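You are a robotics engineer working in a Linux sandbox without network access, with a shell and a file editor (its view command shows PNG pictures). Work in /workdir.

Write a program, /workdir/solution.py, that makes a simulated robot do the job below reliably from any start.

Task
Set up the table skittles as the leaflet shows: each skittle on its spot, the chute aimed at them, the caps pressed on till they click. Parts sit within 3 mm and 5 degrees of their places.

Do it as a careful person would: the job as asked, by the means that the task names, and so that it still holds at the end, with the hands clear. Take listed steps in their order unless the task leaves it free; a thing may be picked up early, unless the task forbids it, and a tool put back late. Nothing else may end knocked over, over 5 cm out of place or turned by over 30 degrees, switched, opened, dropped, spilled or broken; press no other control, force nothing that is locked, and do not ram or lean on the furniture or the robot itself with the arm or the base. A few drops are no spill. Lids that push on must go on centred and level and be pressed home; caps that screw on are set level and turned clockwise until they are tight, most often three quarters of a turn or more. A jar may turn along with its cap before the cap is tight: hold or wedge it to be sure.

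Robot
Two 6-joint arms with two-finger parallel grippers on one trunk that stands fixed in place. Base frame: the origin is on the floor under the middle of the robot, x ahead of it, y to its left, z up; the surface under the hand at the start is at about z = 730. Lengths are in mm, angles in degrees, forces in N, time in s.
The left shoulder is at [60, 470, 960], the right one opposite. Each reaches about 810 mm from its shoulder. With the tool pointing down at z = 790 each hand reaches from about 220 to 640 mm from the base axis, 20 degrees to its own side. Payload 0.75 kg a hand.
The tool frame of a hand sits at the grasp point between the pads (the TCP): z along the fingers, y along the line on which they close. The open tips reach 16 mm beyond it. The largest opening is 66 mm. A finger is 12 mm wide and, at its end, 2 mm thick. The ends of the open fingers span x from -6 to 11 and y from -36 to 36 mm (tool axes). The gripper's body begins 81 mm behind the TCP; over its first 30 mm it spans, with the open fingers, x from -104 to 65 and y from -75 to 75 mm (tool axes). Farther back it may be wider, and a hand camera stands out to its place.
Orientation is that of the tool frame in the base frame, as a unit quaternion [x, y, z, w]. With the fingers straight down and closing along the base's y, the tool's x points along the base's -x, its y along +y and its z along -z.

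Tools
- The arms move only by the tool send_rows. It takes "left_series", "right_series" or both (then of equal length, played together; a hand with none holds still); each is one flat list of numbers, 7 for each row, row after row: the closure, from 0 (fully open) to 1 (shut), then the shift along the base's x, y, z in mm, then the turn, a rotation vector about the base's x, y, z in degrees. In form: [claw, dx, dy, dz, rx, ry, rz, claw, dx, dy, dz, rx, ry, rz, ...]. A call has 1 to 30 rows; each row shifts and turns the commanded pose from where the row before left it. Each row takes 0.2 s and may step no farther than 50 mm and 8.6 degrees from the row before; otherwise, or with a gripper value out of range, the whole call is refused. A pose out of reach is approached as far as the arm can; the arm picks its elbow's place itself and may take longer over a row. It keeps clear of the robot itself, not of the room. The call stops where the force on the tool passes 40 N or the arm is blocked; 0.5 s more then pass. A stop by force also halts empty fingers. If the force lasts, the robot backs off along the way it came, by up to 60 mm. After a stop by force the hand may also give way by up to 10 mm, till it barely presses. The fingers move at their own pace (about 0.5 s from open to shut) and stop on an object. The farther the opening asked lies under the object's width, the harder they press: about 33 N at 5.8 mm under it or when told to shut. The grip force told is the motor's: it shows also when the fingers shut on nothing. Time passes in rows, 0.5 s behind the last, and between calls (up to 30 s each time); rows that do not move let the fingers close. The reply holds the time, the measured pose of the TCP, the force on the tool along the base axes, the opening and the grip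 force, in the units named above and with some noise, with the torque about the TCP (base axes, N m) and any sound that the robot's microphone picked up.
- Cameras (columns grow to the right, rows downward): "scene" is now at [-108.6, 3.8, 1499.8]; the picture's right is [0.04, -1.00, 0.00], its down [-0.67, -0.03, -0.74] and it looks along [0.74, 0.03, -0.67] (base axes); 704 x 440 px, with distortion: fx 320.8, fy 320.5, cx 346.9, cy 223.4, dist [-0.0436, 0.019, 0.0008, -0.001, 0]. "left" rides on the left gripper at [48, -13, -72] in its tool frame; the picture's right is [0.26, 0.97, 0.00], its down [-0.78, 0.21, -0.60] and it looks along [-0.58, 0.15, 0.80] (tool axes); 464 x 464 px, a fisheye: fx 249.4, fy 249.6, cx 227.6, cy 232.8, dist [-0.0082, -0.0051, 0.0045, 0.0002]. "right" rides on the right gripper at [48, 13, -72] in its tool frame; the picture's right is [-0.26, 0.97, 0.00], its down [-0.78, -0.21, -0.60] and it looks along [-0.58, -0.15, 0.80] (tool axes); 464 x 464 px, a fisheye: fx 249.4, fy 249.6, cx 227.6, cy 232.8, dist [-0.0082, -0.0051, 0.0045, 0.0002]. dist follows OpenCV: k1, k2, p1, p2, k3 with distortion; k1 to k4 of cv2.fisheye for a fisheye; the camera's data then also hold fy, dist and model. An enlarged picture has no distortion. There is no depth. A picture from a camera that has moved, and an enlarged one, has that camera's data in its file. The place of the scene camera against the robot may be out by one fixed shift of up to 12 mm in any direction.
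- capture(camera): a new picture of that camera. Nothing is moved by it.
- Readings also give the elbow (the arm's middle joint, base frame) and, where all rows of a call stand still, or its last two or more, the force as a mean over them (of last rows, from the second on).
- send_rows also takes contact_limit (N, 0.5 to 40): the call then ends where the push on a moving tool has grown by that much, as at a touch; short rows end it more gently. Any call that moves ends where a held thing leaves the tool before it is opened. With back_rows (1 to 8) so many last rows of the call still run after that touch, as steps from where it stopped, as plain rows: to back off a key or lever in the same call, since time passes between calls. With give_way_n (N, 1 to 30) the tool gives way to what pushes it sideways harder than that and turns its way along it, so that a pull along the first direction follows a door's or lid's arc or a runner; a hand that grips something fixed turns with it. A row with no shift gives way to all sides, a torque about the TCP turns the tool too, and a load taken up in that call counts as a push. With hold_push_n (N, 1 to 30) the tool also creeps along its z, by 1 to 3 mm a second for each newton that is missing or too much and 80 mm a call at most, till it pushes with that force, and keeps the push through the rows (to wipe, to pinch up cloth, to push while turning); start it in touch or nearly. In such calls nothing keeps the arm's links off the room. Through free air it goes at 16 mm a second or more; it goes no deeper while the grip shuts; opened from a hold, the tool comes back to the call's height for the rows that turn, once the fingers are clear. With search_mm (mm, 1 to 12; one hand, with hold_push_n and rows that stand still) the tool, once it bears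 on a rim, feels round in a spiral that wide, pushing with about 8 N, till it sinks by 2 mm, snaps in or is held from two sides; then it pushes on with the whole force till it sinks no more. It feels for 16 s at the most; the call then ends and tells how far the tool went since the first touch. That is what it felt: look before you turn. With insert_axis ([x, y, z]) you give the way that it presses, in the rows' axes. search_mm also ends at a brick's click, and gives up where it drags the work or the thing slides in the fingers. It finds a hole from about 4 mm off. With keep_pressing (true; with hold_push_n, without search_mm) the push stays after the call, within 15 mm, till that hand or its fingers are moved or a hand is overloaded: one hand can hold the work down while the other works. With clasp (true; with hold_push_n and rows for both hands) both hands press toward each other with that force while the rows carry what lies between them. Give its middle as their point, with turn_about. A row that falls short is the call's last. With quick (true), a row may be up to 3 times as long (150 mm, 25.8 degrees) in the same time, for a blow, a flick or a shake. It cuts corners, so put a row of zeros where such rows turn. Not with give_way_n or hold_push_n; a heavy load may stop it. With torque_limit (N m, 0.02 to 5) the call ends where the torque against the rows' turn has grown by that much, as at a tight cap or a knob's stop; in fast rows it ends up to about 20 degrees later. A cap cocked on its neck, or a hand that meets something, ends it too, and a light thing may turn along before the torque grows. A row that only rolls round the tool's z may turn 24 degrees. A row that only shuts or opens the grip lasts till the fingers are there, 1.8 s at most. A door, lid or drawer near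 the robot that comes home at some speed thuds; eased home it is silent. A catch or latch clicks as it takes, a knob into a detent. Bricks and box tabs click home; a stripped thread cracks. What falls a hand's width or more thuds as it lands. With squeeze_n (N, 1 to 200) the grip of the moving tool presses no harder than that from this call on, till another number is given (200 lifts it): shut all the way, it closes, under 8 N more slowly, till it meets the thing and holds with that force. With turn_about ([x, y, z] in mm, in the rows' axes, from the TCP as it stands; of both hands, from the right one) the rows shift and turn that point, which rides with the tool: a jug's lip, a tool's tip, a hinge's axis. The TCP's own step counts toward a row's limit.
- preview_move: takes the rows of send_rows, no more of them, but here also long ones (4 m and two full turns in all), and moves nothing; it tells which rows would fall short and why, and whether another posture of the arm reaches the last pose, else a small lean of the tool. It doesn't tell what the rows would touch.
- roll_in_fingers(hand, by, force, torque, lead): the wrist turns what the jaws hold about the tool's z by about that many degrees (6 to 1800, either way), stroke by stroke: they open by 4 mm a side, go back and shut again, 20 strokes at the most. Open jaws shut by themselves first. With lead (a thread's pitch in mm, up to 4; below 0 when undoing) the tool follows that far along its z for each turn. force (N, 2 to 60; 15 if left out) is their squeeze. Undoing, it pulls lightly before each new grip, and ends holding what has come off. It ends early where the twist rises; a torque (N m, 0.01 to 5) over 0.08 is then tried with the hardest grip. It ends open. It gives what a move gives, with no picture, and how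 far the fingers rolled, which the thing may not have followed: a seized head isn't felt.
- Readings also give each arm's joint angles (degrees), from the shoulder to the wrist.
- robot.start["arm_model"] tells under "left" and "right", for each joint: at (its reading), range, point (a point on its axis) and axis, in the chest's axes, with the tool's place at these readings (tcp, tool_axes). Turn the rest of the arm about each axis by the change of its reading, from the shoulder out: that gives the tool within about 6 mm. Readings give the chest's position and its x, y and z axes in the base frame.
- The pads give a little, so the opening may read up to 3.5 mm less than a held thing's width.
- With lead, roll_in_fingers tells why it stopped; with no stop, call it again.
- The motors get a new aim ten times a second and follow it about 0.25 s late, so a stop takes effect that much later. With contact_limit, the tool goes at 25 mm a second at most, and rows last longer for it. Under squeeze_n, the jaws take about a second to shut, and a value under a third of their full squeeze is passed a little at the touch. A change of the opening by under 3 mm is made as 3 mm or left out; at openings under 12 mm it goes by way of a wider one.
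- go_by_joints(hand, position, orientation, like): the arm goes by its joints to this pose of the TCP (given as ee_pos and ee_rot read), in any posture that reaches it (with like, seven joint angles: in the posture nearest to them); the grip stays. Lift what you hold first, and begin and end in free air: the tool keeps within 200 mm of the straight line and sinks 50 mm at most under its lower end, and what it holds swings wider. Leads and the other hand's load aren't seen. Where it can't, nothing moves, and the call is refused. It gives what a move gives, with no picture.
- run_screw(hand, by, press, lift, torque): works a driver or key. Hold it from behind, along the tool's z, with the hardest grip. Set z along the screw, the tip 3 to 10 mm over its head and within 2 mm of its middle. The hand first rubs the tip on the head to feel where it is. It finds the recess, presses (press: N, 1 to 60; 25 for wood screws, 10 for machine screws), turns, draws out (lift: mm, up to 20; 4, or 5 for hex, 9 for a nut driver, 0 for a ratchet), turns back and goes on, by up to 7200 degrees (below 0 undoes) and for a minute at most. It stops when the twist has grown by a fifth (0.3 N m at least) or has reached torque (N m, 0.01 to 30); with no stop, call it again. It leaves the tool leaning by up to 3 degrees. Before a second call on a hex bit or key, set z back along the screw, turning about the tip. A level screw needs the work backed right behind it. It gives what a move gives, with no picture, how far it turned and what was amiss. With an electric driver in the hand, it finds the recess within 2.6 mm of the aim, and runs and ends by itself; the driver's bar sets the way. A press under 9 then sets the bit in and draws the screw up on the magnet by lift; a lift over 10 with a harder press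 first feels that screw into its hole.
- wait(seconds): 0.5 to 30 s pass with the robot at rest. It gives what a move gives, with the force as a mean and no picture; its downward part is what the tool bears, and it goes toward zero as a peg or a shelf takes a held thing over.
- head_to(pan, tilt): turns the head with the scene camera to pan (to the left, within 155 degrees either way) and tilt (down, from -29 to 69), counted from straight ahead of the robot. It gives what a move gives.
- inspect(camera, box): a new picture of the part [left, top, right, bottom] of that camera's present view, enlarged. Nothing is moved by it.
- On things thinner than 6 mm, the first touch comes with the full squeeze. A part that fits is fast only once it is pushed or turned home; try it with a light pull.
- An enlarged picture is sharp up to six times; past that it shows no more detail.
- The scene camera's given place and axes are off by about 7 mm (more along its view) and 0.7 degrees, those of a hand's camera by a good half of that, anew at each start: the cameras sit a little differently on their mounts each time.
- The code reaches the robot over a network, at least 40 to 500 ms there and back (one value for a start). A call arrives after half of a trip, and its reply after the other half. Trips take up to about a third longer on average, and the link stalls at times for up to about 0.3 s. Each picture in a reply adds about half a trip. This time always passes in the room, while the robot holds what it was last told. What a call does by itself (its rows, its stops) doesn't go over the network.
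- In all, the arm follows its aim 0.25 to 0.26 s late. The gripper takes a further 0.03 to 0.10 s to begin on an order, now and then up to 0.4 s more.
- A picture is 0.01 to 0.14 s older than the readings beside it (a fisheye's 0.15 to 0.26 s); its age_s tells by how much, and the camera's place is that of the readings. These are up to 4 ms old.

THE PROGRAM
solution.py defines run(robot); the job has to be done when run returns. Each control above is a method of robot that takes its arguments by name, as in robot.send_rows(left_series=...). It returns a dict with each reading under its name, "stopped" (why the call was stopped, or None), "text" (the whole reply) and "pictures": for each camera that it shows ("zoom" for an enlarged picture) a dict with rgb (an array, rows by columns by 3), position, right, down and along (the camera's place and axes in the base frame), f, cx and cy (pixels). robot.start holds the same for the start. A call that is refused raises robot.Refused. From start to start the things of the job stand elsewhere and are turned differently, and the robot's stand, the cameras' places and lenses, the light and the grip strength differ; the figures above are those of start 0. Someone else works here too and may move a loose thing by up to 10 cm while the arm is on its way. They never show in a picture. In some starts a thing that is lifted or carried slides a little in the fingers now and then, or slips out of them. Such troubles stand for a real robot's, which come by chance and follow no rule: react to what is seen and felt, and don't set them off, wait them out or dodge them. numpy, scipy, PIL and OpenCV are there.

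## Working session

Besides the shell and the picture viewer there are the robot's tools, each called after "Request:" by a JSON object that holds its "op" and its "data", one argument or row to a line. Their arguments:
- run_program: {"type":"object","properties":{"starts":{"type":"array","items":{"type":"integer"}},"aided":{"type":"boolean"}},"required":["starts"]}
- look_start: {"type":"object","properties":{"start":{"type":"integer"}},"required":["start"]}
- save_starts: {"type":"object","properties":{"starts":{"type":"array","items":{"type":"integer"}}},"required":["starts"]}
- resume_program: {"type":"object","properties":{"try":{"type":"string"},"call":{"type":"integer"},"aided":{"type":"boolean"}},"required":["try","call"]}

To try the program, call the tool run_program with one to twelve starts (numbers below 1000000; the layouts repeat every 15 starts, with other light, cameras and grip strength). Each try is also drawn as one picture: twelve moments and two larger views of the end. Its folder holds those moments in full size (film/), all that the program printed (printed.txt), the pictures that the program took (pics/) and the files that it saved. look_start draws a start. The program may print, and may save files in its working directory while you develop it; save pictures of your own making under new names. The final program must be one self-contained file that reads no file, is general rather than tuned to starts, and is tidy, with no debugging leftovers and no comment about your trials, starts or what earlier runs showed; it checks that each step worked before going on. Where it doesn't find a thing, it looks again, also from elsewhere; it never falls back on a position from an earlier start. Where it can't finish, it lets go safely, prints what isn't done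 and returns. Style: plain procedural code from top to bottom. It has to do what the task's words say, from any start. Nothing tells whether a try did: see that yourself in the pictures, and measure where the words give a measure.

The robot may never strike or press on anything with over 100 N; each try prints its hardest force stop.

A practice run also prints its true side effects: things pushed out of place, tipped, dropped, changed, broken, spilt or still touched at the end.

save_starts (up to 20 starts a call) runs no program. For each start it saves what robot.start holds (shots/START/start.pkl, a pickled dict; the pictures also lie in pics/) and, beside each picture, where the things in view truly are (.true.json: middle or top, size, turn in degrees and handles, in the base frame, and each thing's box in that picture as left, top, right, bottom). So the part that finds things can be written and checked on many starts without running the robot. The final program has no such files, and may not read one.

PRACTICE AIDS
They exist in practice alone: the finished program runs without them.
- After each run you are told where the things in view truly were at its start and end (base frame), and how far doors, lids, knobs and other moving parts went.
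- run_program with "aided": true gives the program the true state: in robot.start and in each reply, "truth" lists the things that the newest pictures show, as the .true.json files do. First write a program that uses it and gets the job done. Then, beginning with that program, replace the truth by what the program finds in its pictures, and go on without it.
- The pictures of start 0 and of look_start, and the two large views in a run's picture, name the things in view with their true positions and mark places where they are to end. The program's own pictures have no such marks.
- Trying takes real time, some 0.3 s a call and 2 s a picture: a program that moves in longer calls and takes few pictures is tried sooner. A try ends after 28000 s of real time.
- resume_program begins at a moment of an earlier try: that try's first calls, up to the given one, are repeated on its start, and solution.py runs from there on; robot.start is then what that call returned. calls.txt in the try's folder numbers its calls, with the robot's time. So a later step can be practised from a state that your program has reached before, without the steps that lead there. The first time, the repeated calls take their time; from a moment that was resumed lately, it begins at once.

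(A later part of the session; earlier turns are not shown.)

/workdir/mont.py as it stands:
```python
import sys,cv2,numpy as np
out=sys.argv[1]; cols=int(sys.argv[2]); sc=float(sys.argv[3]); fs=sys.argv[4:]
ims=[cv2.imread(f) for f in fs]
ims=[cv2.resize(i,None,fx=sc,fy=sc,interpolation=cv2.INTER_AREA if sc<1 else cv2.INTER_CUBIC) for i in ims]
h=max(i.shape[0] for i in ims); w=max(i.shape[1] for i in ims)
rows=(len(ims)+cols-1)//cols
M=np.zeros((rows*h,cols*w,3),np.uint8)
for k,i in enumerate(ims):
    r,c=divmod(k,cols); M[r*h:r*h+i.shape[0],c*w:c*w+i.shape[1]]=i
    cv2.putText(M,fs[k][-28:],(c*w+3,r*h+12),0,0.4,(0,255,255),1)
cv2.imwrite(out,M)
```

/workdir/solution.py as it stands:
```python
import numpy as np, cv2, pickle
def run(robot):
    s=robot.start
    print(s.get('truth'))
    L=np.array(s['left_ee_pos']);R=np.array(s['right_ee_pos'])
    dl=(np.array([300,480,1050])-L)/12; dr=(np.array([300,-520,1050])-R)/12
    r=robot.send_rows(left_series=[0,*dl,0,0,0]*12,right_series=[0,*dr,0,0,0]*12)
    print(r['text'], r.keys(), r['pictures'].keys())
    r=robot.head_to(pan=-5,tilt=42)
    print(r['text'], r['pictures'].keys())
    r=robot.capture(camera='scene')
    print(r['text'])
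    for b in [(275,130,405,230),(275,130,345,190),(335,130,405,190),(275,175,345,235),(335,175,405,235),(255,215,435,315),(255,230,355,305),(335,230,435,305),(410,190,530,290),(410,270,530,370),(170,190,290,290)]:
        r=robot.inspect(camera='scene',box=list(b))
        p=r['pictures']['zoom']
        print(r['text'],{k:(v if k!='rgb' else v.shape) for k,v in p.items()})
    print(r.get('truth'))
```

```bash
cd /workdir; python3 mont.py v/a.png 2 1.2 runs/003_start0/pics/00{5,6,7,8}_zoom.png; python3 mont.py v/b.png 2 1.2 runs/003_start0/pics/0{09,10,11,12,13,14}_zoom.png
```

```text
(no output)
```

View /workdir/v/a.png

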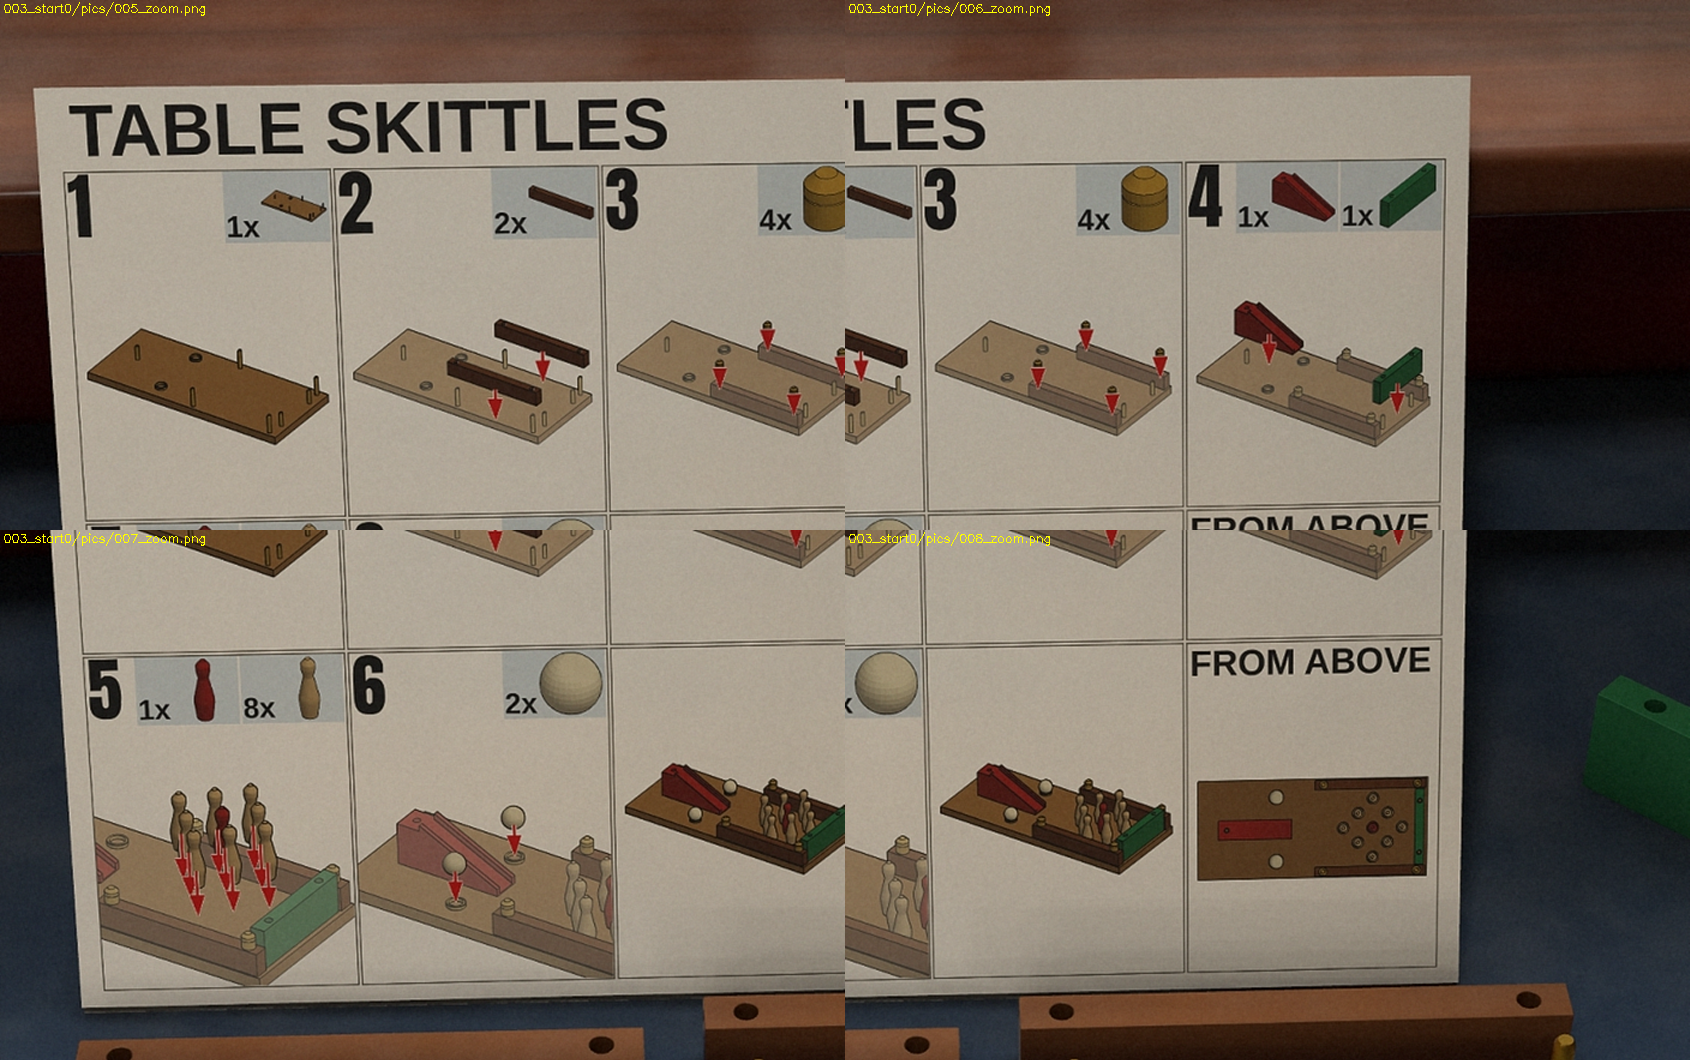

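View /workdir/v/b.png

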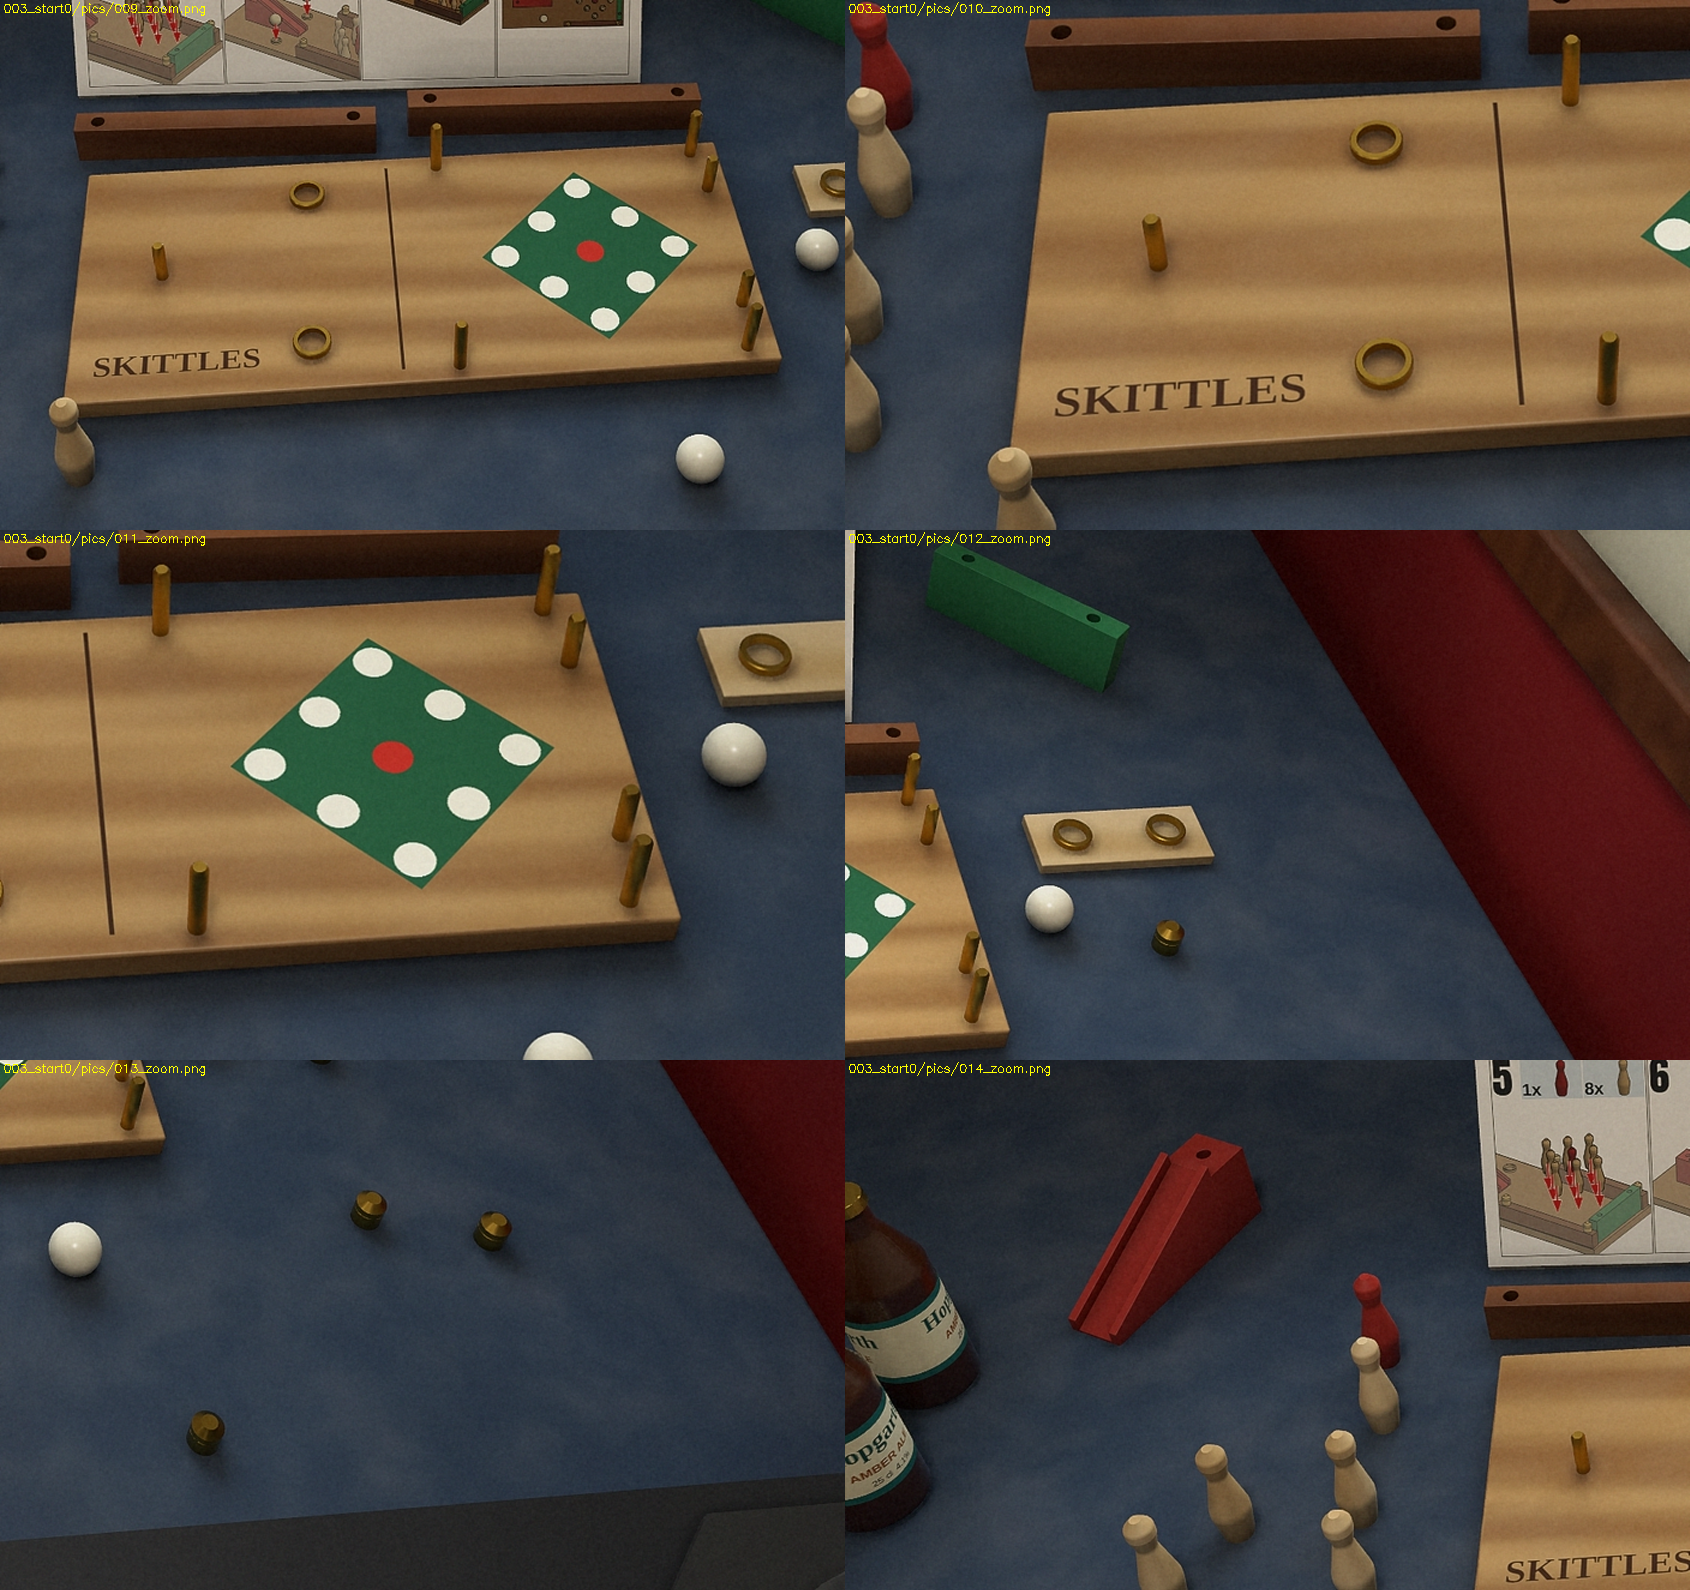

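View /workdir/runs/003_start0/film.png

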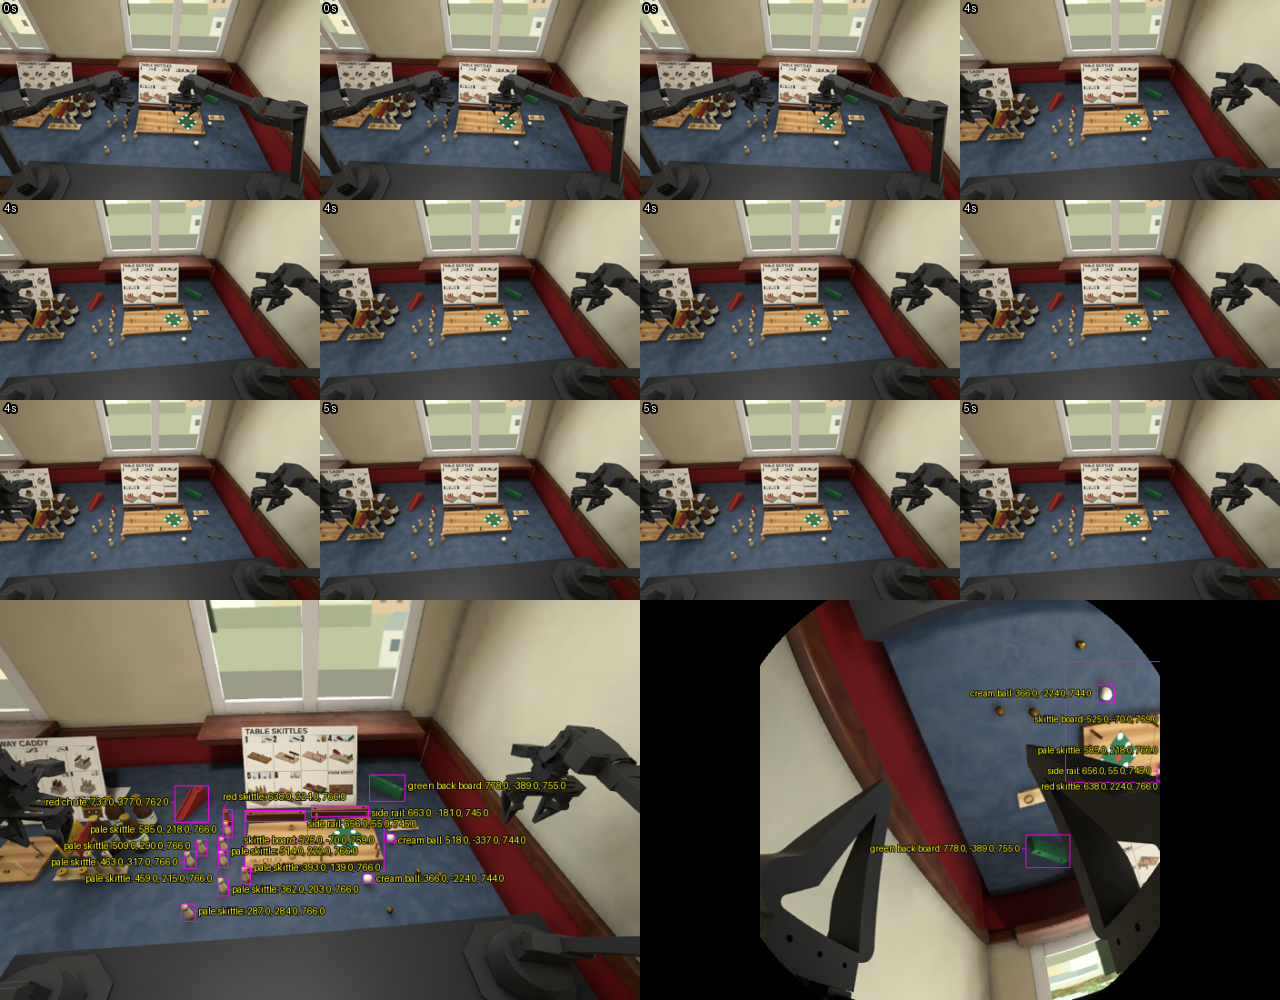

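```bash
cd /workdir
python3 - <<'E'
import cv2,json,numpy as np
from scipy.optimize import least_squares
from scipy.spatial.transform import Rotation as Ro
d='runs/003_start0/pics/'
def cam(n):
    j=json.load(open(d+n+'.json')); return j
j=cam('009_zoom')
R=np.array([j['right'],j['down'],j['along']]).T; p=np.array(j['position'])
def back(uv,z,R=R,p=p):
    r=R@np.array([(uv[0]-j['cx'])/j['f'],(uv[1]-j['cy'])/j['f'],1]); return p+r*(z-p[2])/r[2]
for uv in [(89,176),(714,143),(781,358),(64,403)]:
    print(back(np.array(uv)/1.2,742))
for n in ['009','010','011']:
    j=cam(n+'_zoom'); im=cv2.imread(d+n+'_zoom.png')
    S=3
    X,Y=np.meshgrid(np.arange(-240,240,1/S),np.arange(120,-120,-1/S))
    P=np.stack([525+Y,-70-X,742+0*X],-1)
    c=(P-p)@R
    u=c[...,0]/c[...,2]*j['f']+j['cx']; v=c[...,1]/c[...,2]*j['f']+j['cy']
    cv2.imwrite(f'v/rect{n}.png',cv2.remap(im,u.astype('f4'),v.astype('f4'),cv2.INTER_CUBIC))
E
```

```text
[636.583664   167.86931461 742.        ]
[ 631.34587498 -275.64607211  742.        ]
[ 441.32650992 -274.50350634  742.        ]
[445.5720993  167.09989874 742.        ]
```

View /workdir/v/rect009.png

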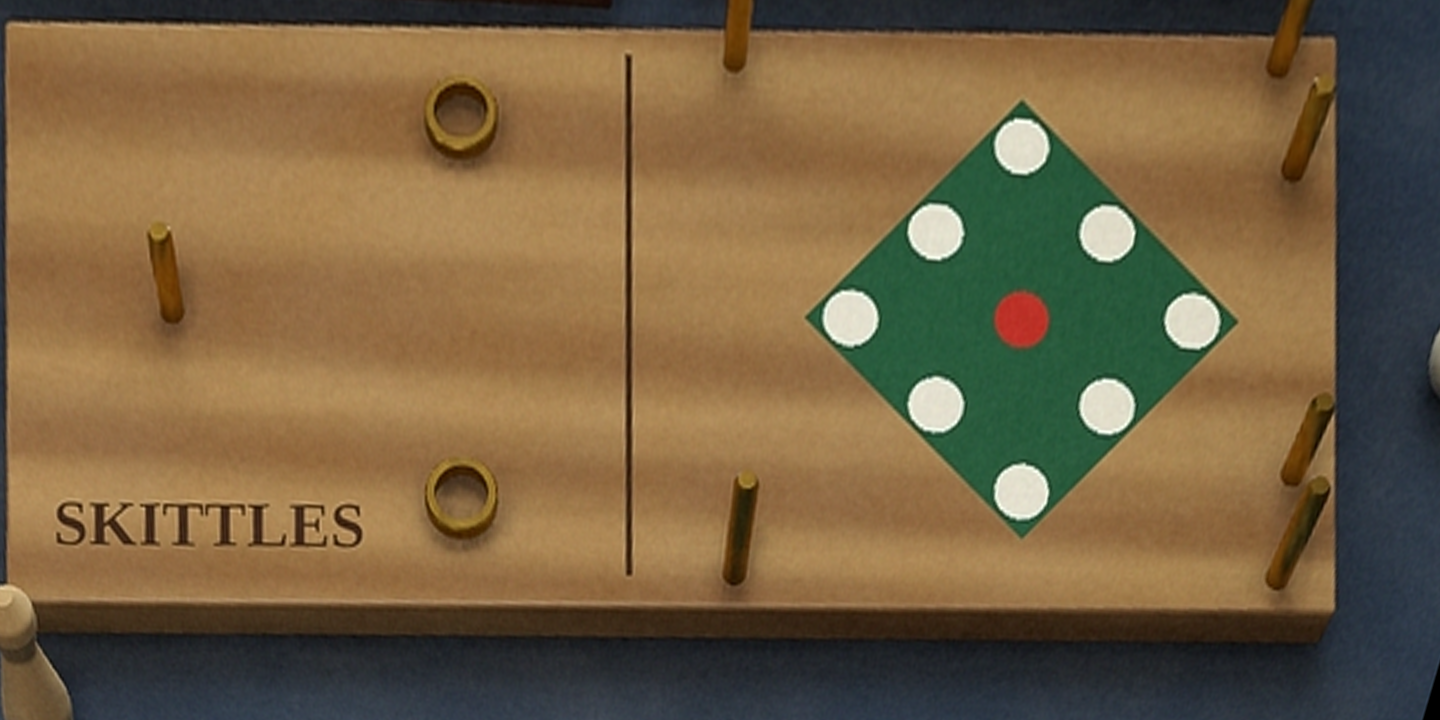

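```bash
cd /workdir; mkdir -p dev; cat > dev/kin0.py <<'E'
import numpy as np, cv2, pickle
from scipy.spatial.transform import Rotation as Ro
SIDE={'left':1,'right':-1}
def rx(a): c,s=np.cos(a),np.sin(a); return np.array([[1,0,0],[0,c,-s],[0,s,c]])
def ry(a): c,s=np.cos(a),np.sin(a); return np.array([[c,0,s],[0,1,0],[-s,0,c]])
def rz(a): c,s=np.cos(a),np.sin(a); return np.array([[c,-s,0],[s,c,0],[0,0,1]])
TOOL=np.array([[0,0,1.],[0,1,0],[-1,0,0]])
LT=199.7
def joints(r,h):
    q=np.radians(r[h+'_joint angles']); s=-SIDE[h]
    return np.array([s*q[0],q[1],q[3],s*q[4],q[5],s*q[6]])
def fk(h,q):
    p=np.array([60,470.*SIDE[h],960]); R=rz(q[0])@ry(q[1]); p=p+R@[60,0,300]
    R=R@ry(q[2]-np.pi/2); p=p+R@[300,0,0]; R=R@rx(q[3])@ry(q[4])@rx(q[5]); p=p+R@[LT,0,0]
    return p,R@TOOL
def ik(h,p,R):
    w=p-R[:,2]*LT-[60,470.*SIDE[h],960]
    a=np.arctan2(w[1],w[0]); r=np.hypot(w[0],w[1]); d=np.linalg.norm(w); U=np.hypot(60,300)
    if d>U+300: return None
    t=np.arctan2(r,w[2])-np.arccos((U*U+d*d-300**2)/(2*U*d))
    q1=t-np.arctan2(60,300); e=np.array([U*np.sin(t),U*np.cos(t)])
    q2=np.arctan2(r-e[0],w[2]-e[1])-q1
    M=(rz(a)@ry(q1+q2-np.pi/2)).T@R@TOOL.T
    q4=np.arccos(np.clip(M[0,0],-1,1)); q3=np.arctan2(M[1,0],-M[2,0]); q5=np.arctan2(M[0,1],M[0,2])
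    return np.array([a,q1,q2,q3,q4,q5])
DOWN=np.diag([-1.,1,-1])
def orient(yaw,tilt=0,az=0):
    az=np.radians(az)
    return Ro.from_rotvec(np.radians(tilt)*np.array([np.sin(az),-np.cos(az),0])).as_matrix()@rz(np.radians(yaw))@DOWN
def pose(r,h): return np.array(r[h+'_ee_pos']),Ro.from_quat(r[h+'_ee_rot']).as_matrix()
E
python3 - <<'E'
import sys; sys.path.insert(0,'dev')
from kin0 import *
for s in range(0,15,2):
    d=pickle.load(open(f'shots/{s}/start.pkl','rb'))
    for h in SIDE:
        q=joints(d,h); p,R=fk(h,q); p2,R2=pose(d,h)
        c=d['pictures'][h]; Rc=np.array([c['right'],c['down'],c['along']]).T
        print(h,(p-p2).round(1),np.degrees(Ro.from_matrix(R@R2.T).as_rotvec()).round(2),np.degrees(ik(h,p2,R2)-q).round(2),(R2.T@(c['position']-p2)).round(1),np.degrees(Ro.from_matrix(R2.T@Rc).as_rotvec()).round(2),c['f'],c['cx'],c['cy'],c['dist'])
    c=d['pictures']['scene']; print('   ',c['position'],c['f'],c['fy'],c['cx'],c['cy'],c['dist'])
E
```

```text
left [ 0.4  0.1 -0.4] [0.07 0.14 0.01] [-0.07 -0.17  0.15  0.04 -0.14 -0.06] [ 47.4 -13.8 -71.8] [-31.17 -23.9   72.44] 249.4 227.6 232.8 [-0.0082 -0.0051  0.0045  0.0002]
right [ 0.3 -0.1 -0.3] [-0.07  0.05 -0.01] [ 0.02 -0.11  0.12  0.01 -0.1   0.01] [ 48.3  13.7 -73.3] [-25.74 -33.36 100.8 ] 249.4 227.6 232.8 [-0.0082 -0.0051  0.0045  0.0002]
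    [-108.6    3.8 1499.8] 320.8 320.5 346.9 223.4 [-0.0436  0.019   0.0008 -0.001   0.    ]
left [ 0.1 -0.   0. ] [0.08 0.1  0.01] [-0.03 -0.11  0.16  0.03 -0.18 -0.01] [ 49.5 -12.9 -71.8] [-31.23 -23.81  72.41] 249.4 227.6 232.8 [-0.0082 -0.0051  0.0045  0.0002]
right [0.2 0.4 0.4] [-0.01 -0.07 -0.01] [-0.04 -0.05  0.16  0.07 -0.08 -0.07] [ 48.1  12.5 -73.5] [-25.76 -33.38 100.81] 249.4 227.6 232.8 [-0.0082 -0.0051  0.0045  0.0002]
    [-123.8   -7.9 1479. ] 319.8 319.6 346.9 223.4 [-0.0436  0.019   0.0008 -0.001   0.    ]
left [-0.2 -0.3  0. ] [ 0.05  0.16 -0.08] [ 0.01 -0.13  0.18  0.09 -0.19 -0.07] [ 47.4 -13.9 -72.2] [-31.11 -23.94  72.44] 249.4 227.6 232.8 [-0.0082 -0.0051  0.0045  0.0002]
right [ 0.5 -0.1  0.2] [ 0.   -0.02 -0.01] [ 0.05 -0.03  0.08  0.02 -0.04  0.04] [ 48.   13.5 -73.2] [-25.74 -33.42 100.8 ] 249.4 227.6 232.8 [-0.0082 -0.0051  0.0045  0.0002]
    [-123.6   -5.8 1479. ] 375.7 375.5 346.9 223.4 [-0.0436  0.019   0.0008 -0.001   0.    ]
left [ 0.4 -0.5  0.2] [ 0.02  0.07 -0.1 ] [ 0.01 -0.14  0.26  0.02 -0.18 -0.09] [ 47.1 -13.4 -72.1] [-31.1  -23.94  72.51] 249.4 227.6 232.8 [-0.0082 -0.0051  0.0045  0.0002]
right [-0.2  0.4 -0.4] [-0.07  0.02  0.09] [-0.05 -0.1   0.09  0.02 -0.06  0.03] [ 48.4  13.7 -73.1] [-25.64 -33.42 100.79] 249.4 227.6 232.8 [-0.0082 -0.0051  0.0045  0.0002]
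    [-121.3  -12.9 1482.5] 304.3 304.0 346.9 223.4 [-0.0436  0.019   0.0008 -0.001   0.    ]
left [-0.2 -0.7 -0.4] [-0.01  0.2  -0.1 ] [ 0.03 -0.17  0.15  0.12 -0.14 -0.08] [ 48.6 -13.7 -72. ] [-31.05 -23.98  72.4 ] 249.4 227.6 232.8 [-0.0082 -0.0051  0.0045  0.0002]
right [ 0.4  0.2 -0.3] [ 0.    0.11 -0.02] [ 0.06 -0.14  0.15 -0.09 -0.07  0.05] [ 47.4  12.9 -73.1] [-25.59 -33.37 100.81] 249.4 227.6 232.8 [-0.0082 -0.0051  0.0045  0.0002]
    [-113.8    1.8 1491.1] 371.2 370.9 346.9 223.4 [-0.0436  0.019   0.0008 -0.001   0.    ]
left [ 0.4  0.2 -0.4] [0.01 0.05 0.03] [-0.07 -0.05 -0.    0.03  0.01 -0.04] [ 47.7 -13.2 -72.1] [-31.16 -24.11  72.38] 249.4 227.6 232.8 [-0.0082 -0.0051  0.0045  0.0002]
right [-0.3  0.2 -0.1] [-0.03  0.08  0.1 ] [-0.02 -0.06  0.06 -0.05 -0.08  0.08] [ 48.3  13.2 -73.3] [-25.74 -33.34 100.78] 249.4 227.6 232.8 [-0.0082 -0.0051  0.0045  0.0002]
    [-116.7   -9.  1487.7] 323.2 323.0 346.9 223.4 [-0.0436  0.019   0.0008 -0.001   0.    ]
left [ 0.2 -0.8 -0. ] [-0.    0.04 -0.1 ] [ 0.04 -0.17  0.22  0.03 -0.07 -0.06] [ 49.4 -13.  -72.1] [-31.15 -23.94  72.43] 249.4 227.6 232.8 [-0.0082 -0.0051  0.0045  0.0002]
right [ 0.4 -0.  -0.1] [-0.07 -0.09 -0.01] [-0.01 -0.05  0.06  0.11 -0.01 -0.02] [ 48.1  12.9 -73. ] [-25.7  -33.49 100.76] 249.4 227.6 232.8 [-0.0082 -0.0051  0.0045  0.0002]
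    [-119.   -10.  1484.8] 301.0 300.7 346.9 223.4 [-0.0436  0.019   0.0008 -0.001   0.    ]
left [-0.1 -0.7  0.1] [0.01 0.03 0.01] [ 0.06 -0.13  0.2   0.02 -0.09  0.07] [ 47.6 -13.5 -71.8] [-31.29 -23.95  72.44] 249.4 227.6 232.8 [-0.0082 -0.0051  0.0045  0.0002]
right [0.3 0.  0.2] [-0.06  0.07 -0.01] [ 0.04 -0.1   0.18 -0.03 -0.16  0.03] [ 48.5  13.3 -72.9] [-25.74 -33.45 100.76] 249.4 227.6 232.8 [-0.0082 -0.0051  0.0045  0.0002]
    [-1.0750e+02  1.3000e+00  1.5016e+03] 316.7 316.5 346.9 223.4 [-0.0436  0.019   0.0008 -0.001   0.    ]
```

```bash
cd /workdir; cat > dev/exp1.py <<'E'
LOG=[]
CMD={}
def rec(tag,r):
    d={k:v for k,v in r.items() if k!='pictures'}; d['tag']=tag; d['cmd']={h:(CMD[h][0].copy(),CMD[h][1].copy()) for h in CMD}
    d['pictures']=r['pictures']; LOG.append(d); return r
def goto(robot,h,p,R,claw=0,step=35,still=0,tag='goto',**kw):
    p=np.array(p,float); p0,R0=CMD[h]; rv=np.degrees(Ro.from_matrix(R@R0.T).as_rotvec())
    n=int(max(1,np.ceil(np.linalg.norm(p-p0)/step),np.ceil(np.linalg.norm(rv)/8)))
    CMD[h]=(p,R)
    r=robot.send_rows(**{h+'_series':[claw,*((p-p0)/n),*(rv/n)]*n+[claw,0,0,0,0,0,0]*still},**kw)
    if r['stopped']: print('STOP',r['stopped'])
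    return rec(tag,r)
def run(robot):
    rng=np.random.default_rng(1)
    for h in SIDE: CMD[h]=pose(robot.start,h)
    rec('start',robot.start)
    goto(robot,'left',[300,480,1050],DOWN)
    h='right'
    goto(robot,h,[480,-180,860],orient(0,15,35))
    rec('pic',robot.capture(camera=h))
    for i in range(3): goto(robot,h,*CMD[h],tag='still')
    rec('wait',robot.wait(seconds=5))
    for ax in range(3):
        for d in [1]*8+[-1]*10+[2]:
            e=np.zeros(3); e[ax]=d
            goto(robot,h,CMD[h][0]+e,CMD[h][1],tag='step')
            if ax<3 and len(LOG)%3==0: rec('pic',robot.capture(camera=h))
    for h in ['right','left']:
        n=0
        while n<30:
            if h=='right': p=rng.uniform([380,-300,850],[600,0,930])
            else: p=rng.uniform([380,-60,860],[600,140,930])
            az=np.degrees(np.arctan2(p[1]-470*SIDE[h],p[0]-60))
            R=orient(rng.uniform(-70,70)+az/2,rng.uniform(0,35),az+rng.uniform(-50,50))
            q=ik(h,p,R)
            if q is None or q[1]>np.radians(65) or q[2]<np.radians(25) or q[4]<0.4: continue
            n+=1
            goto(robot,h,p,R,still=1)
            rec('cal',robot.capture(camera=h))
        goto(robot,h,[330,450*SIDE[h],1050],DOWN)
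    pickle.dump(LOG,open('log.pkl','wb'))
E
cat dev/kin0.py dev/exp1.py > solution.py
```

```text
(no output)
```

Request:
{"op": "run_program", "data": {
  "starts": [0]
}}

```text
start 0: the program ran to its end; ended at 207 s after 215 calls; force stops 0; side effects: none; picture: runs/004_start0/film.png
truly, at the start (base frame, mm): skittle board middle [525.0, -70.0, 759.0], turned -90.0 degrees; side rail middle [656.0, 55.0, 745.0], turned -92.0 degrees; side rail middle [663.0, -181.0, 745.0], turned -92.0 degrees; green back board middle [778.0, -389.0, 755.0], turned 44.0 degrees; red chute middle [733.0, 377.0, 762.0], turned 153.0 degrees; pale skittle middle [514.0, 222.0, 766.0], turned 55.0 degrees; pale skittle middle [459.0, 215.0, 766.0], turned 146.0 degrees; pale skittle middle [463.0, 317.0, 766.0], turned 124.0 degrees; pale skittle middle [585.0, 218.0, 766.0], turned -116.0 degrees; red skittle middle [638.0, 224.0, 766.0], turned -178.0 degrees; pale skittle middle [509.0, 290.0, 766.0], turned -72.0 degrees; pale skittle middle [362.0, 203.0, 766.0], turned 10.0 degrees; pale skittle middle [393.0, 139.0, 766.0], turned -105.0 degrees; pale skittle middle [287.0, 284.0, 766.0], turned -173.0 degrees; cream ball middle [518.0, -337.0, 744.0], turned -151.0 degrees; cream ball middle [366.0, -224.0, 744.0], turned -175.0 degrees
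truly, at the end (base frame, mm): skittle board middle [525.0, -70.0, 759.0], turned -90.0 degrees; side rail middle [656.0, 55.0, 745.0], turned -92.0 degrees; side rail middle [663.0, -181.0, 745.0], turned -92.0 degrees; green back board middle [778.0, -389.0, 755.0], turned 44.0 degrees; red chute middle [733.0, 377.0, 762.0], turned 153.0 degrees; pale skittle middle [514.0, 222.0, 766.0], turned 55.0 degrees; pale skittle middle [459.0, 215.0, 766.0], turned 146.0 degrees; pale skittle middle [463.0, 317.0, 766.0], turned 124.0 degrees; pale skittle middle [585.0, 218.0, 766.0], turned -116.0 degrees; red skittle middle [638.0, 224.0, 766.0], turned -178.0 degrees; pale skittle middle [509.0, 290.0, 766.0], turned -72.0 degrees; pale skittle middle [362.0, 203.0, 766.0], turned 10.0 degrees; pale skittle middle [393.0, 139.0, 766.0], turned -105.0 degrees; pale skittle middle [287.0, 284.0, 766.0], turned -173.0 degrees; cream ball middle [518.0, -337.0, 744.0], turned -151.0 degrees; cream ball middle [366.0, -224.0, 744.0], turned -175.0 degrees
```

```bash
cd /workdir; ls runs runs/004*
```

```text
runs:
002_start1
003_start0
004_start0

runs/004_start0:
calls.txt
film
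film.png
log.pkl
pics
printed.txt
solution.py
```

```bash
cd /workdir; python3 - <<'E'
import sys; sys.path.insert(0,'dev')
from kin0 import *
np.set_printoptions(suppress=True,linewidth=200)
L=pickle.load(open('runs/004_start0/log.pkl','rb'))
h='right'
for i,d in enumerate(L[:92]):
    if h+'_ee_pos' not in d:
        c=d['pictures'][h]; 
        if i<30: print('    cam',c['position'],c['age_s'],list(d.keys()))
        continue
    p,R=pose(d,h); pc,Rc=d['cmd'][h]
    qc=ik(h,pc,Rc)
    print(d['tag'],d['time_s'],pc.round(1),(p-pc).round(1),np.degrees(joints(d,h)-qc).round(1),d[h+'_wrist_force'])
E
```

```text
start 0.0 [ 400.7 -119.3  966.5] [0. 0. 0.] [-0.   0.1 -0.1 -0.   0.1 -0. ] [0.6, -0.7, 0.5]
goto 2.5 [ 400.7 -119.3  966.5] [0.1 0.  0. ] [-0.   0.1 -0.1 -0.   0.1 -0. ] [-0.5, -0.7, 0.7]
goto 4.0 [ 480. -180.  860.] [0.7 2.3 7.6] [ 0.  -0.5 -0.7  0.6  0.6 -0.4] [0.8, 0.4, 1.0]
    cam [ 418.2 -175.4  929.3] 0.185 ['stopped', 'text', 'taken', 'tag', 'cmd', 'pictures']
still 4.9 [ 480. -180.  860.] [1.  1.8 6.6] [ 0.  -0.5 -0.4  0.4  0.2 -0.4] [0.6, -0.3, 2.2]
still 5.6 [ 480. -180.  860.] [0.9 1.7 6.3] [ 0.  -0.5 -0.4  0.4  0.2 -0.4] [0.8, 0.4, 1.2]
still 6.4 [ 480. -180.  860.] [0.8 1.6 6.1] [ 0.  -0.5 -0.4  0.4  0.2 -0.4] [0.3, 0.5, 1.5]
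wait 11.9 [ 480. -180.  860.] [0.5 1.1 4.5] [ 0.  -0.4 -0.3  0.4  0.2 -0.4] [0.6, -0.7, 0.5]
step 12.7 [ 481. -180.  860.] [-0.5  1.   4.4] [ 0.1 -0.5  0.1  0.3  0.1 -0.2] [1.1, 0.8, 1.3]
    cam [ 417.7 -175.9  926.7] 0.184 ['stopped', 'text', 'taken', 'tag', 'cmd', 'pictures']
step 13.5 [ 482. -180.  860.] [-1.5  1.   4.2] [ 0.2 -0.6  0.3  0.3  0.  -0.1] [-1.3, 0.1, 0.5]
step 14.3 [ 483. -180.  860.] [-2.5  1.   4.2] [ 0.1 -0.8  0.4  0.3 -0.1 -0. ] [-2.1, -1.7, 0.0]
    cam [ 417.7 -175.9  926.6] 0.166 ['stopped', 'text', 'taken', 'tag', 'cmd', 'pictures']
step 15.2 [ 484. -180.  860.] [-2.8 -0.2  4.4] [ 0.1 -0.9  0.7  0.3 -0.2  0. ] [-2.5, -1.8, 1.1]
step 15.9 [ 485. -180.  860.] [-3.5 -0.6  3.9] [ 0.1 -1.   0.9  0.2 -0.3  0. ] [-3.3, -2.4, 0.3]
    cam [ 418.9 -177.4  926.2] 0.172 ['stopped', 'text', 'taken', 'tag', 'cmd', 'pictures']
step 16.8 [ 486. -180.  860.] [-3.8 -0.1  4.2] [ 0.1 -1.   1.   0.2 -0.3  0.1] [-3.7, -2.1, -0.2]
step 17.5 [ 487. -180.  860.] [-3.7  0.6  3.6] [ 0.2 -0.8  0.8  0.2 -0.4  0.2] [-4.6, -2.6, -0.4]
    cam [ 420.7 -176.4  925.8] 0.187 ['stopped', 'text', 'taken', 'tag', 'cmd', 'pictures']
step 18.4 [ 488. -180.  860.] [-4.2  0.1  3.7] [ 0.2 -1.   1.1  0.2 -0.4  0.1] [-3.2, -3.2, 0.1]
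step 19.1 [ 487. -180.  860.] [-2.8 -0.2  4. ] [ 0.1 -0.8  0.7  0.2 -0.3 -0. ] [-2.1, -1.0, 0.6]
    cam [ 421.4 -177.2  926.3] 0.159 ['stopped', 'text', 'taken', 'tag', 'cmd', 'pictures']
step 19.9 [ 486. -180.  860.] [-1.7 -0.2  3.9] [ 0.  -0.7  0.5  0.2 -0.2 -0.1] [-0.4, -0.7, 0.4]
step 20.7 [ 485. -180.  860.] [-0.8 -0.3  3.8] [-0.  -0.6  0.2  0.2 -0.1 -0.2] [0.6, 0.6, 0.4]
    cam [ 421.4 -177.2  926.1] 0.175 ['stopped', 'text', 'taken', 'tag', 'cmd', 'pictures']
step 21.6 [ 484. -180.  860.] [ 0.1 -0.3  3.6] [-0.1 -0.4  0.1  0.3  0.  -0.3] [2.7, 1.2, 1.0]
step 22.3 [ 483. -180.  860.] [-0.5 -0.4  2.1] [-0.1 -0.3  0.1  0.3  0.  -0.2] [1.8, 0.8, 1.7]
    cam [ 420.1 -177.4  924.4] 0.17 ['stopped', 'text', 'taken', 'tag', 'cmd', 'pictures']
step 23.1 [ 482. -180.  860.] [-0.1 -0.8  1.1] [-0.1 -0.1  0.   0.3  0.1 -0.3] [2.0, 1.3, 1.0]
step 23.9 [ 481. -180.  860.] [-0.1 -1.3  0.3] [-0.2 -0.  -0.   0.3  0.1 -0.4] [2.0, 1.5, -0.1]
step 24.8 [ 480. -180.  860.] [-0.4 -0.8 -0.5] [-0.2  0.1 -0.1  0.4  0.2 -0.3] [3.2, 1.8, 0.5]
step 25.5 [ 479. -180.  860.] [-0.9 -1.5 -2.4] [-0.2  0.3  0.1  0.4  0.1 -0.3] [2.7, 1.5, -0.5]
step 26.4 [ 478. -180.  860.] [-0.5 -1.2 -2.8] [-0.1  0.4 -0.1  0.4  0.2 -0.3] [3.0, 1.4, 0.2]
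step 27.1 [ 480. -180.  860.] [-2.6 -1.2 -2.8] [ 0.   0.1  0.4  0.3 -0.1 -0.1] [0.9, -0.1, 0.0]
step 27.9 [ 480. -179.  860.] [-2.5 -2.2 -2.7] [-0.1  0.   0.6  0.3 -0.1 -0.2] [0.1, 0.0, 0.0]
step 28.7 [ 480. -178.  860.] [-2.6 -3.  -2.6] [-0.2 -0.1  0.8  0.3 -0.2 -0.3] [-0.8, -0.9, -0.3]
step 29.5 [ 480. -177.  860.] [-2.9 -3.  -2.5] [-0.2 -0.2  0.8  0.4 -0.2 -0.3] [-2.4, -2.9, -0.2]
step 30.3 [ 480. -176.  860.] [-2.8 -3.9 -2.3] [-0.3 -0.3  1.   0.4 -0.2 -0.4] [-1.4, -1.4, -0.4]
step 31.1 [ 480. -175.  860.] [-2.4 -3.2 -0.9] [-0.2 -0.4  0.9  0.3 -0.2 -0.3] [-1.8, -1.8, -0.6]
step 31.9 [ 480. -174.  860.] [-2.7 -3.4 -0.6] [-0.2 -0.4  0.9  0.4 -0.3 -0.3] [-2.7, -1.4, -0.8]
step 32.7 [ 480. -173.  860.] [-2.7 -3.5  0.1] [-0.2 -0.5  1.   0.3 -0.3 -0.4] [-2.4, -2.7, -1.1]
step 33.5 [ 480. -172.  860.] [-1.8 -2.9  1.9] [-0.3 -0.6  0.8  0.3 -0.2 -0.4] [-2.0, -2.5, 0.1]
step 34.3 [ 480. -173.  860.] [-1.8 -1.4  2.1] [-0.1 -0.5  0.6  0.3 -0.1 -0.3] [-0.9, -0.8, 0.7]
step 35.1 [ 480. -174.  860.] [-1.7 -0.3  2.3] [ 0.  -0.4  0.3  0.3  0.  -0.1] [-0.4, -0.5, 0.1]
step 35.9 [ 480. -175.  860.] [-1.7  0.6  2.2] [ 0.1 -0.4  0.3  0.2  0.1 -0. ] [1.6, 0.7, 0.1]
step 36.7 [ 480. -176.  860.] [-1.3  0.7  2. ] [ 0.1 -0.3  0.1  0.2  0.1  0. ] [1.6, 1.0, 1.5]
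step 37.5 [ 480. -177.  860.] [-0.9  1.   1.6] [ 0.1 -0.2  0.   0.2  0.1  0. ] [2.0, 1.3, 0.7]
step 38.3 [ 480. -178.  860.] [-1.9  1.2  0.7] [ 0.2 -0.1  0.1  0.1  0.1  0.2] [2.7, 1.0, -0.2]
step 39.1 [ 480. -179.  860.] [-1.8  1.   0.3] [ 0.2  0.  -0.   0.1  0.2  0.1] [0.9, 1.8, 0.2]
step 39.9 [ 480. -180.  860.] [-1.8  1.  -0.8] [ 0.2  0.1 -0.1  0.2  0.1  0.1] [2.1, 2.9, 0.2]
step 40.7 [ 480. -181.  860.] [-2.1  0.9 -1.4] [ 0.2  0.2 -0.   0.1  0.2  0.1] [2.6, 3.1, -0.4]
step 41.5 [ 480. -182.  860.] [-2.1  0.5 -2.6] [ 0.1  0.3 -0.   0.2  0.2  0.1] [2.6, 1.7, 0.3]
step 42.3 [ 480. -180.  860.] [-2.  -2.  -2.6] [-0.1  0.1  0.3  0.3  0.  -0.2] [2.8, 1.1, -0.5]
step 43.1 [ 480. -180.  861.] [-2.  -2.  -3.6] [-0.1  0.2  0.4  0.3 -0.1 -0.2] [2.3, 0.8, 0.1]
step 43.9 [ 480. -180.  862.] [-2.1 -1.9 -4.6] [-0.1  0.2  0.4  0.3 -0.3 -0.2] [1.5, 1.0, -1.7]
step 44.7 [ 480. -180.  863.] [-2.5 -1.9 -5.7] [-0.1  0.3  0.5  0.3 -0.3 -0.2] [1.3, 1.3, -0.7]
step 45.5 [ 480. -180.  864.] [-3.2 -2.4 -6.6] [-0.1  0.4  0.6  0.3 -0.2 -0.2] [0.0, -0.3, -1.1]
step 46.3 [ 480. -180.  865.] [-3.3 -2.4 -7.4] [-0.1  0.5  0.6  0.3 -0.3 -0.2] [1.3, -0.4, -2.1]
step 47.1 [ 480. -180.  866.] [-3.5 -2.4 -8.3] [-0.1  0.6  0.7  0.3 -0.4 -0.2] [1.6, 1.1, -1.8]
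step 47.9 [ 480. -180.  867.] [-4.2 -2.7 -9.5] [-0.1  0.7  0.8  0.3 -0.2 -0.2] [-0.6, -1.0, -1.4]
step 48.7 [ 480. -180.  868.] [ -4.3  -2.7 -10.3] [-0.1  0.7  0.8  0.3 -0.3 -0.2] [-0.5, 0.9, -2.1]
step 49.5 [ 480. -180.  867.] [-4.2 -2.6 -9. ] [-0.1  0.6  0.7  0.3 -0.1 -0.2] [0.8, -0.4, -1.3]
step 50.4 [ 480. -180.  866.] [-4.1 -2.7 -7.7] [-0.1  0.5  0.6  0.3  0.  -0.2] [1.3, 0.7, -1.3]
step 51.1 [ 480. -180.  865.] [-3.7 -2.5 -6.5] [-0.1  0.4  0.5  0.3  0.1 -0.2] [2.2, 1.0, -0.7]
step 52.0 [ 480. -180.  864.] [-3.5 -2.3 -5.2] [-0.1  0.3  0.5  0.3  0.1 -0.2] [2.2, 1.3, -1.3]
step 52.7 [ 480. -180.  863.] [-3.  -1.9 -4. ] [-0.1  0.2  0.4  0.3  0.1 -0.2] [1.3, 1.3, 0.4]
step 53.6 [ 480. -180.  862.] [-2.7 -1.7 -2.8] [-0.1  0.1  0.3  0.3  0.  -0.2] [1.3, 0.9, -0.6]
step 54.3 [ 480. -180.  861.] [-2.5 -1.5 -1.7] [-0.1  0.   0.3  0.3  0.2 -0.2] [0.3, 0.4, -0.1]
step 55.2 [ 480. -180.  860.] [-2.  -1.2 -0.5] [-0.1 -0.1  0.3  0.3  0.1 -0.2] [1.3, 0.3, 0.0]
step 55.9 [ 480. -180.  859.] [-1.6 -0.9  0.5] [-0.1 -0.2  0.3  0.3  0.1 -0.2] [1.8, 2.0, 1.6]
step 56.8 [ 480. -180.  858.] [-1.5 -0.8  1.5] [-0.1 -0.3  0.2  0.3  0.1 -0.2] [1.7, 0.4, 0.1]
```

```bash
cd /workdir; ls runs/004_start0/pics | grep png | wc -l; python3 mont.py v/a.png 4 1 $(ls runs/004_start0/pics/*.png | sed -n '33,38p;70,75p')
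```

```text
93
```

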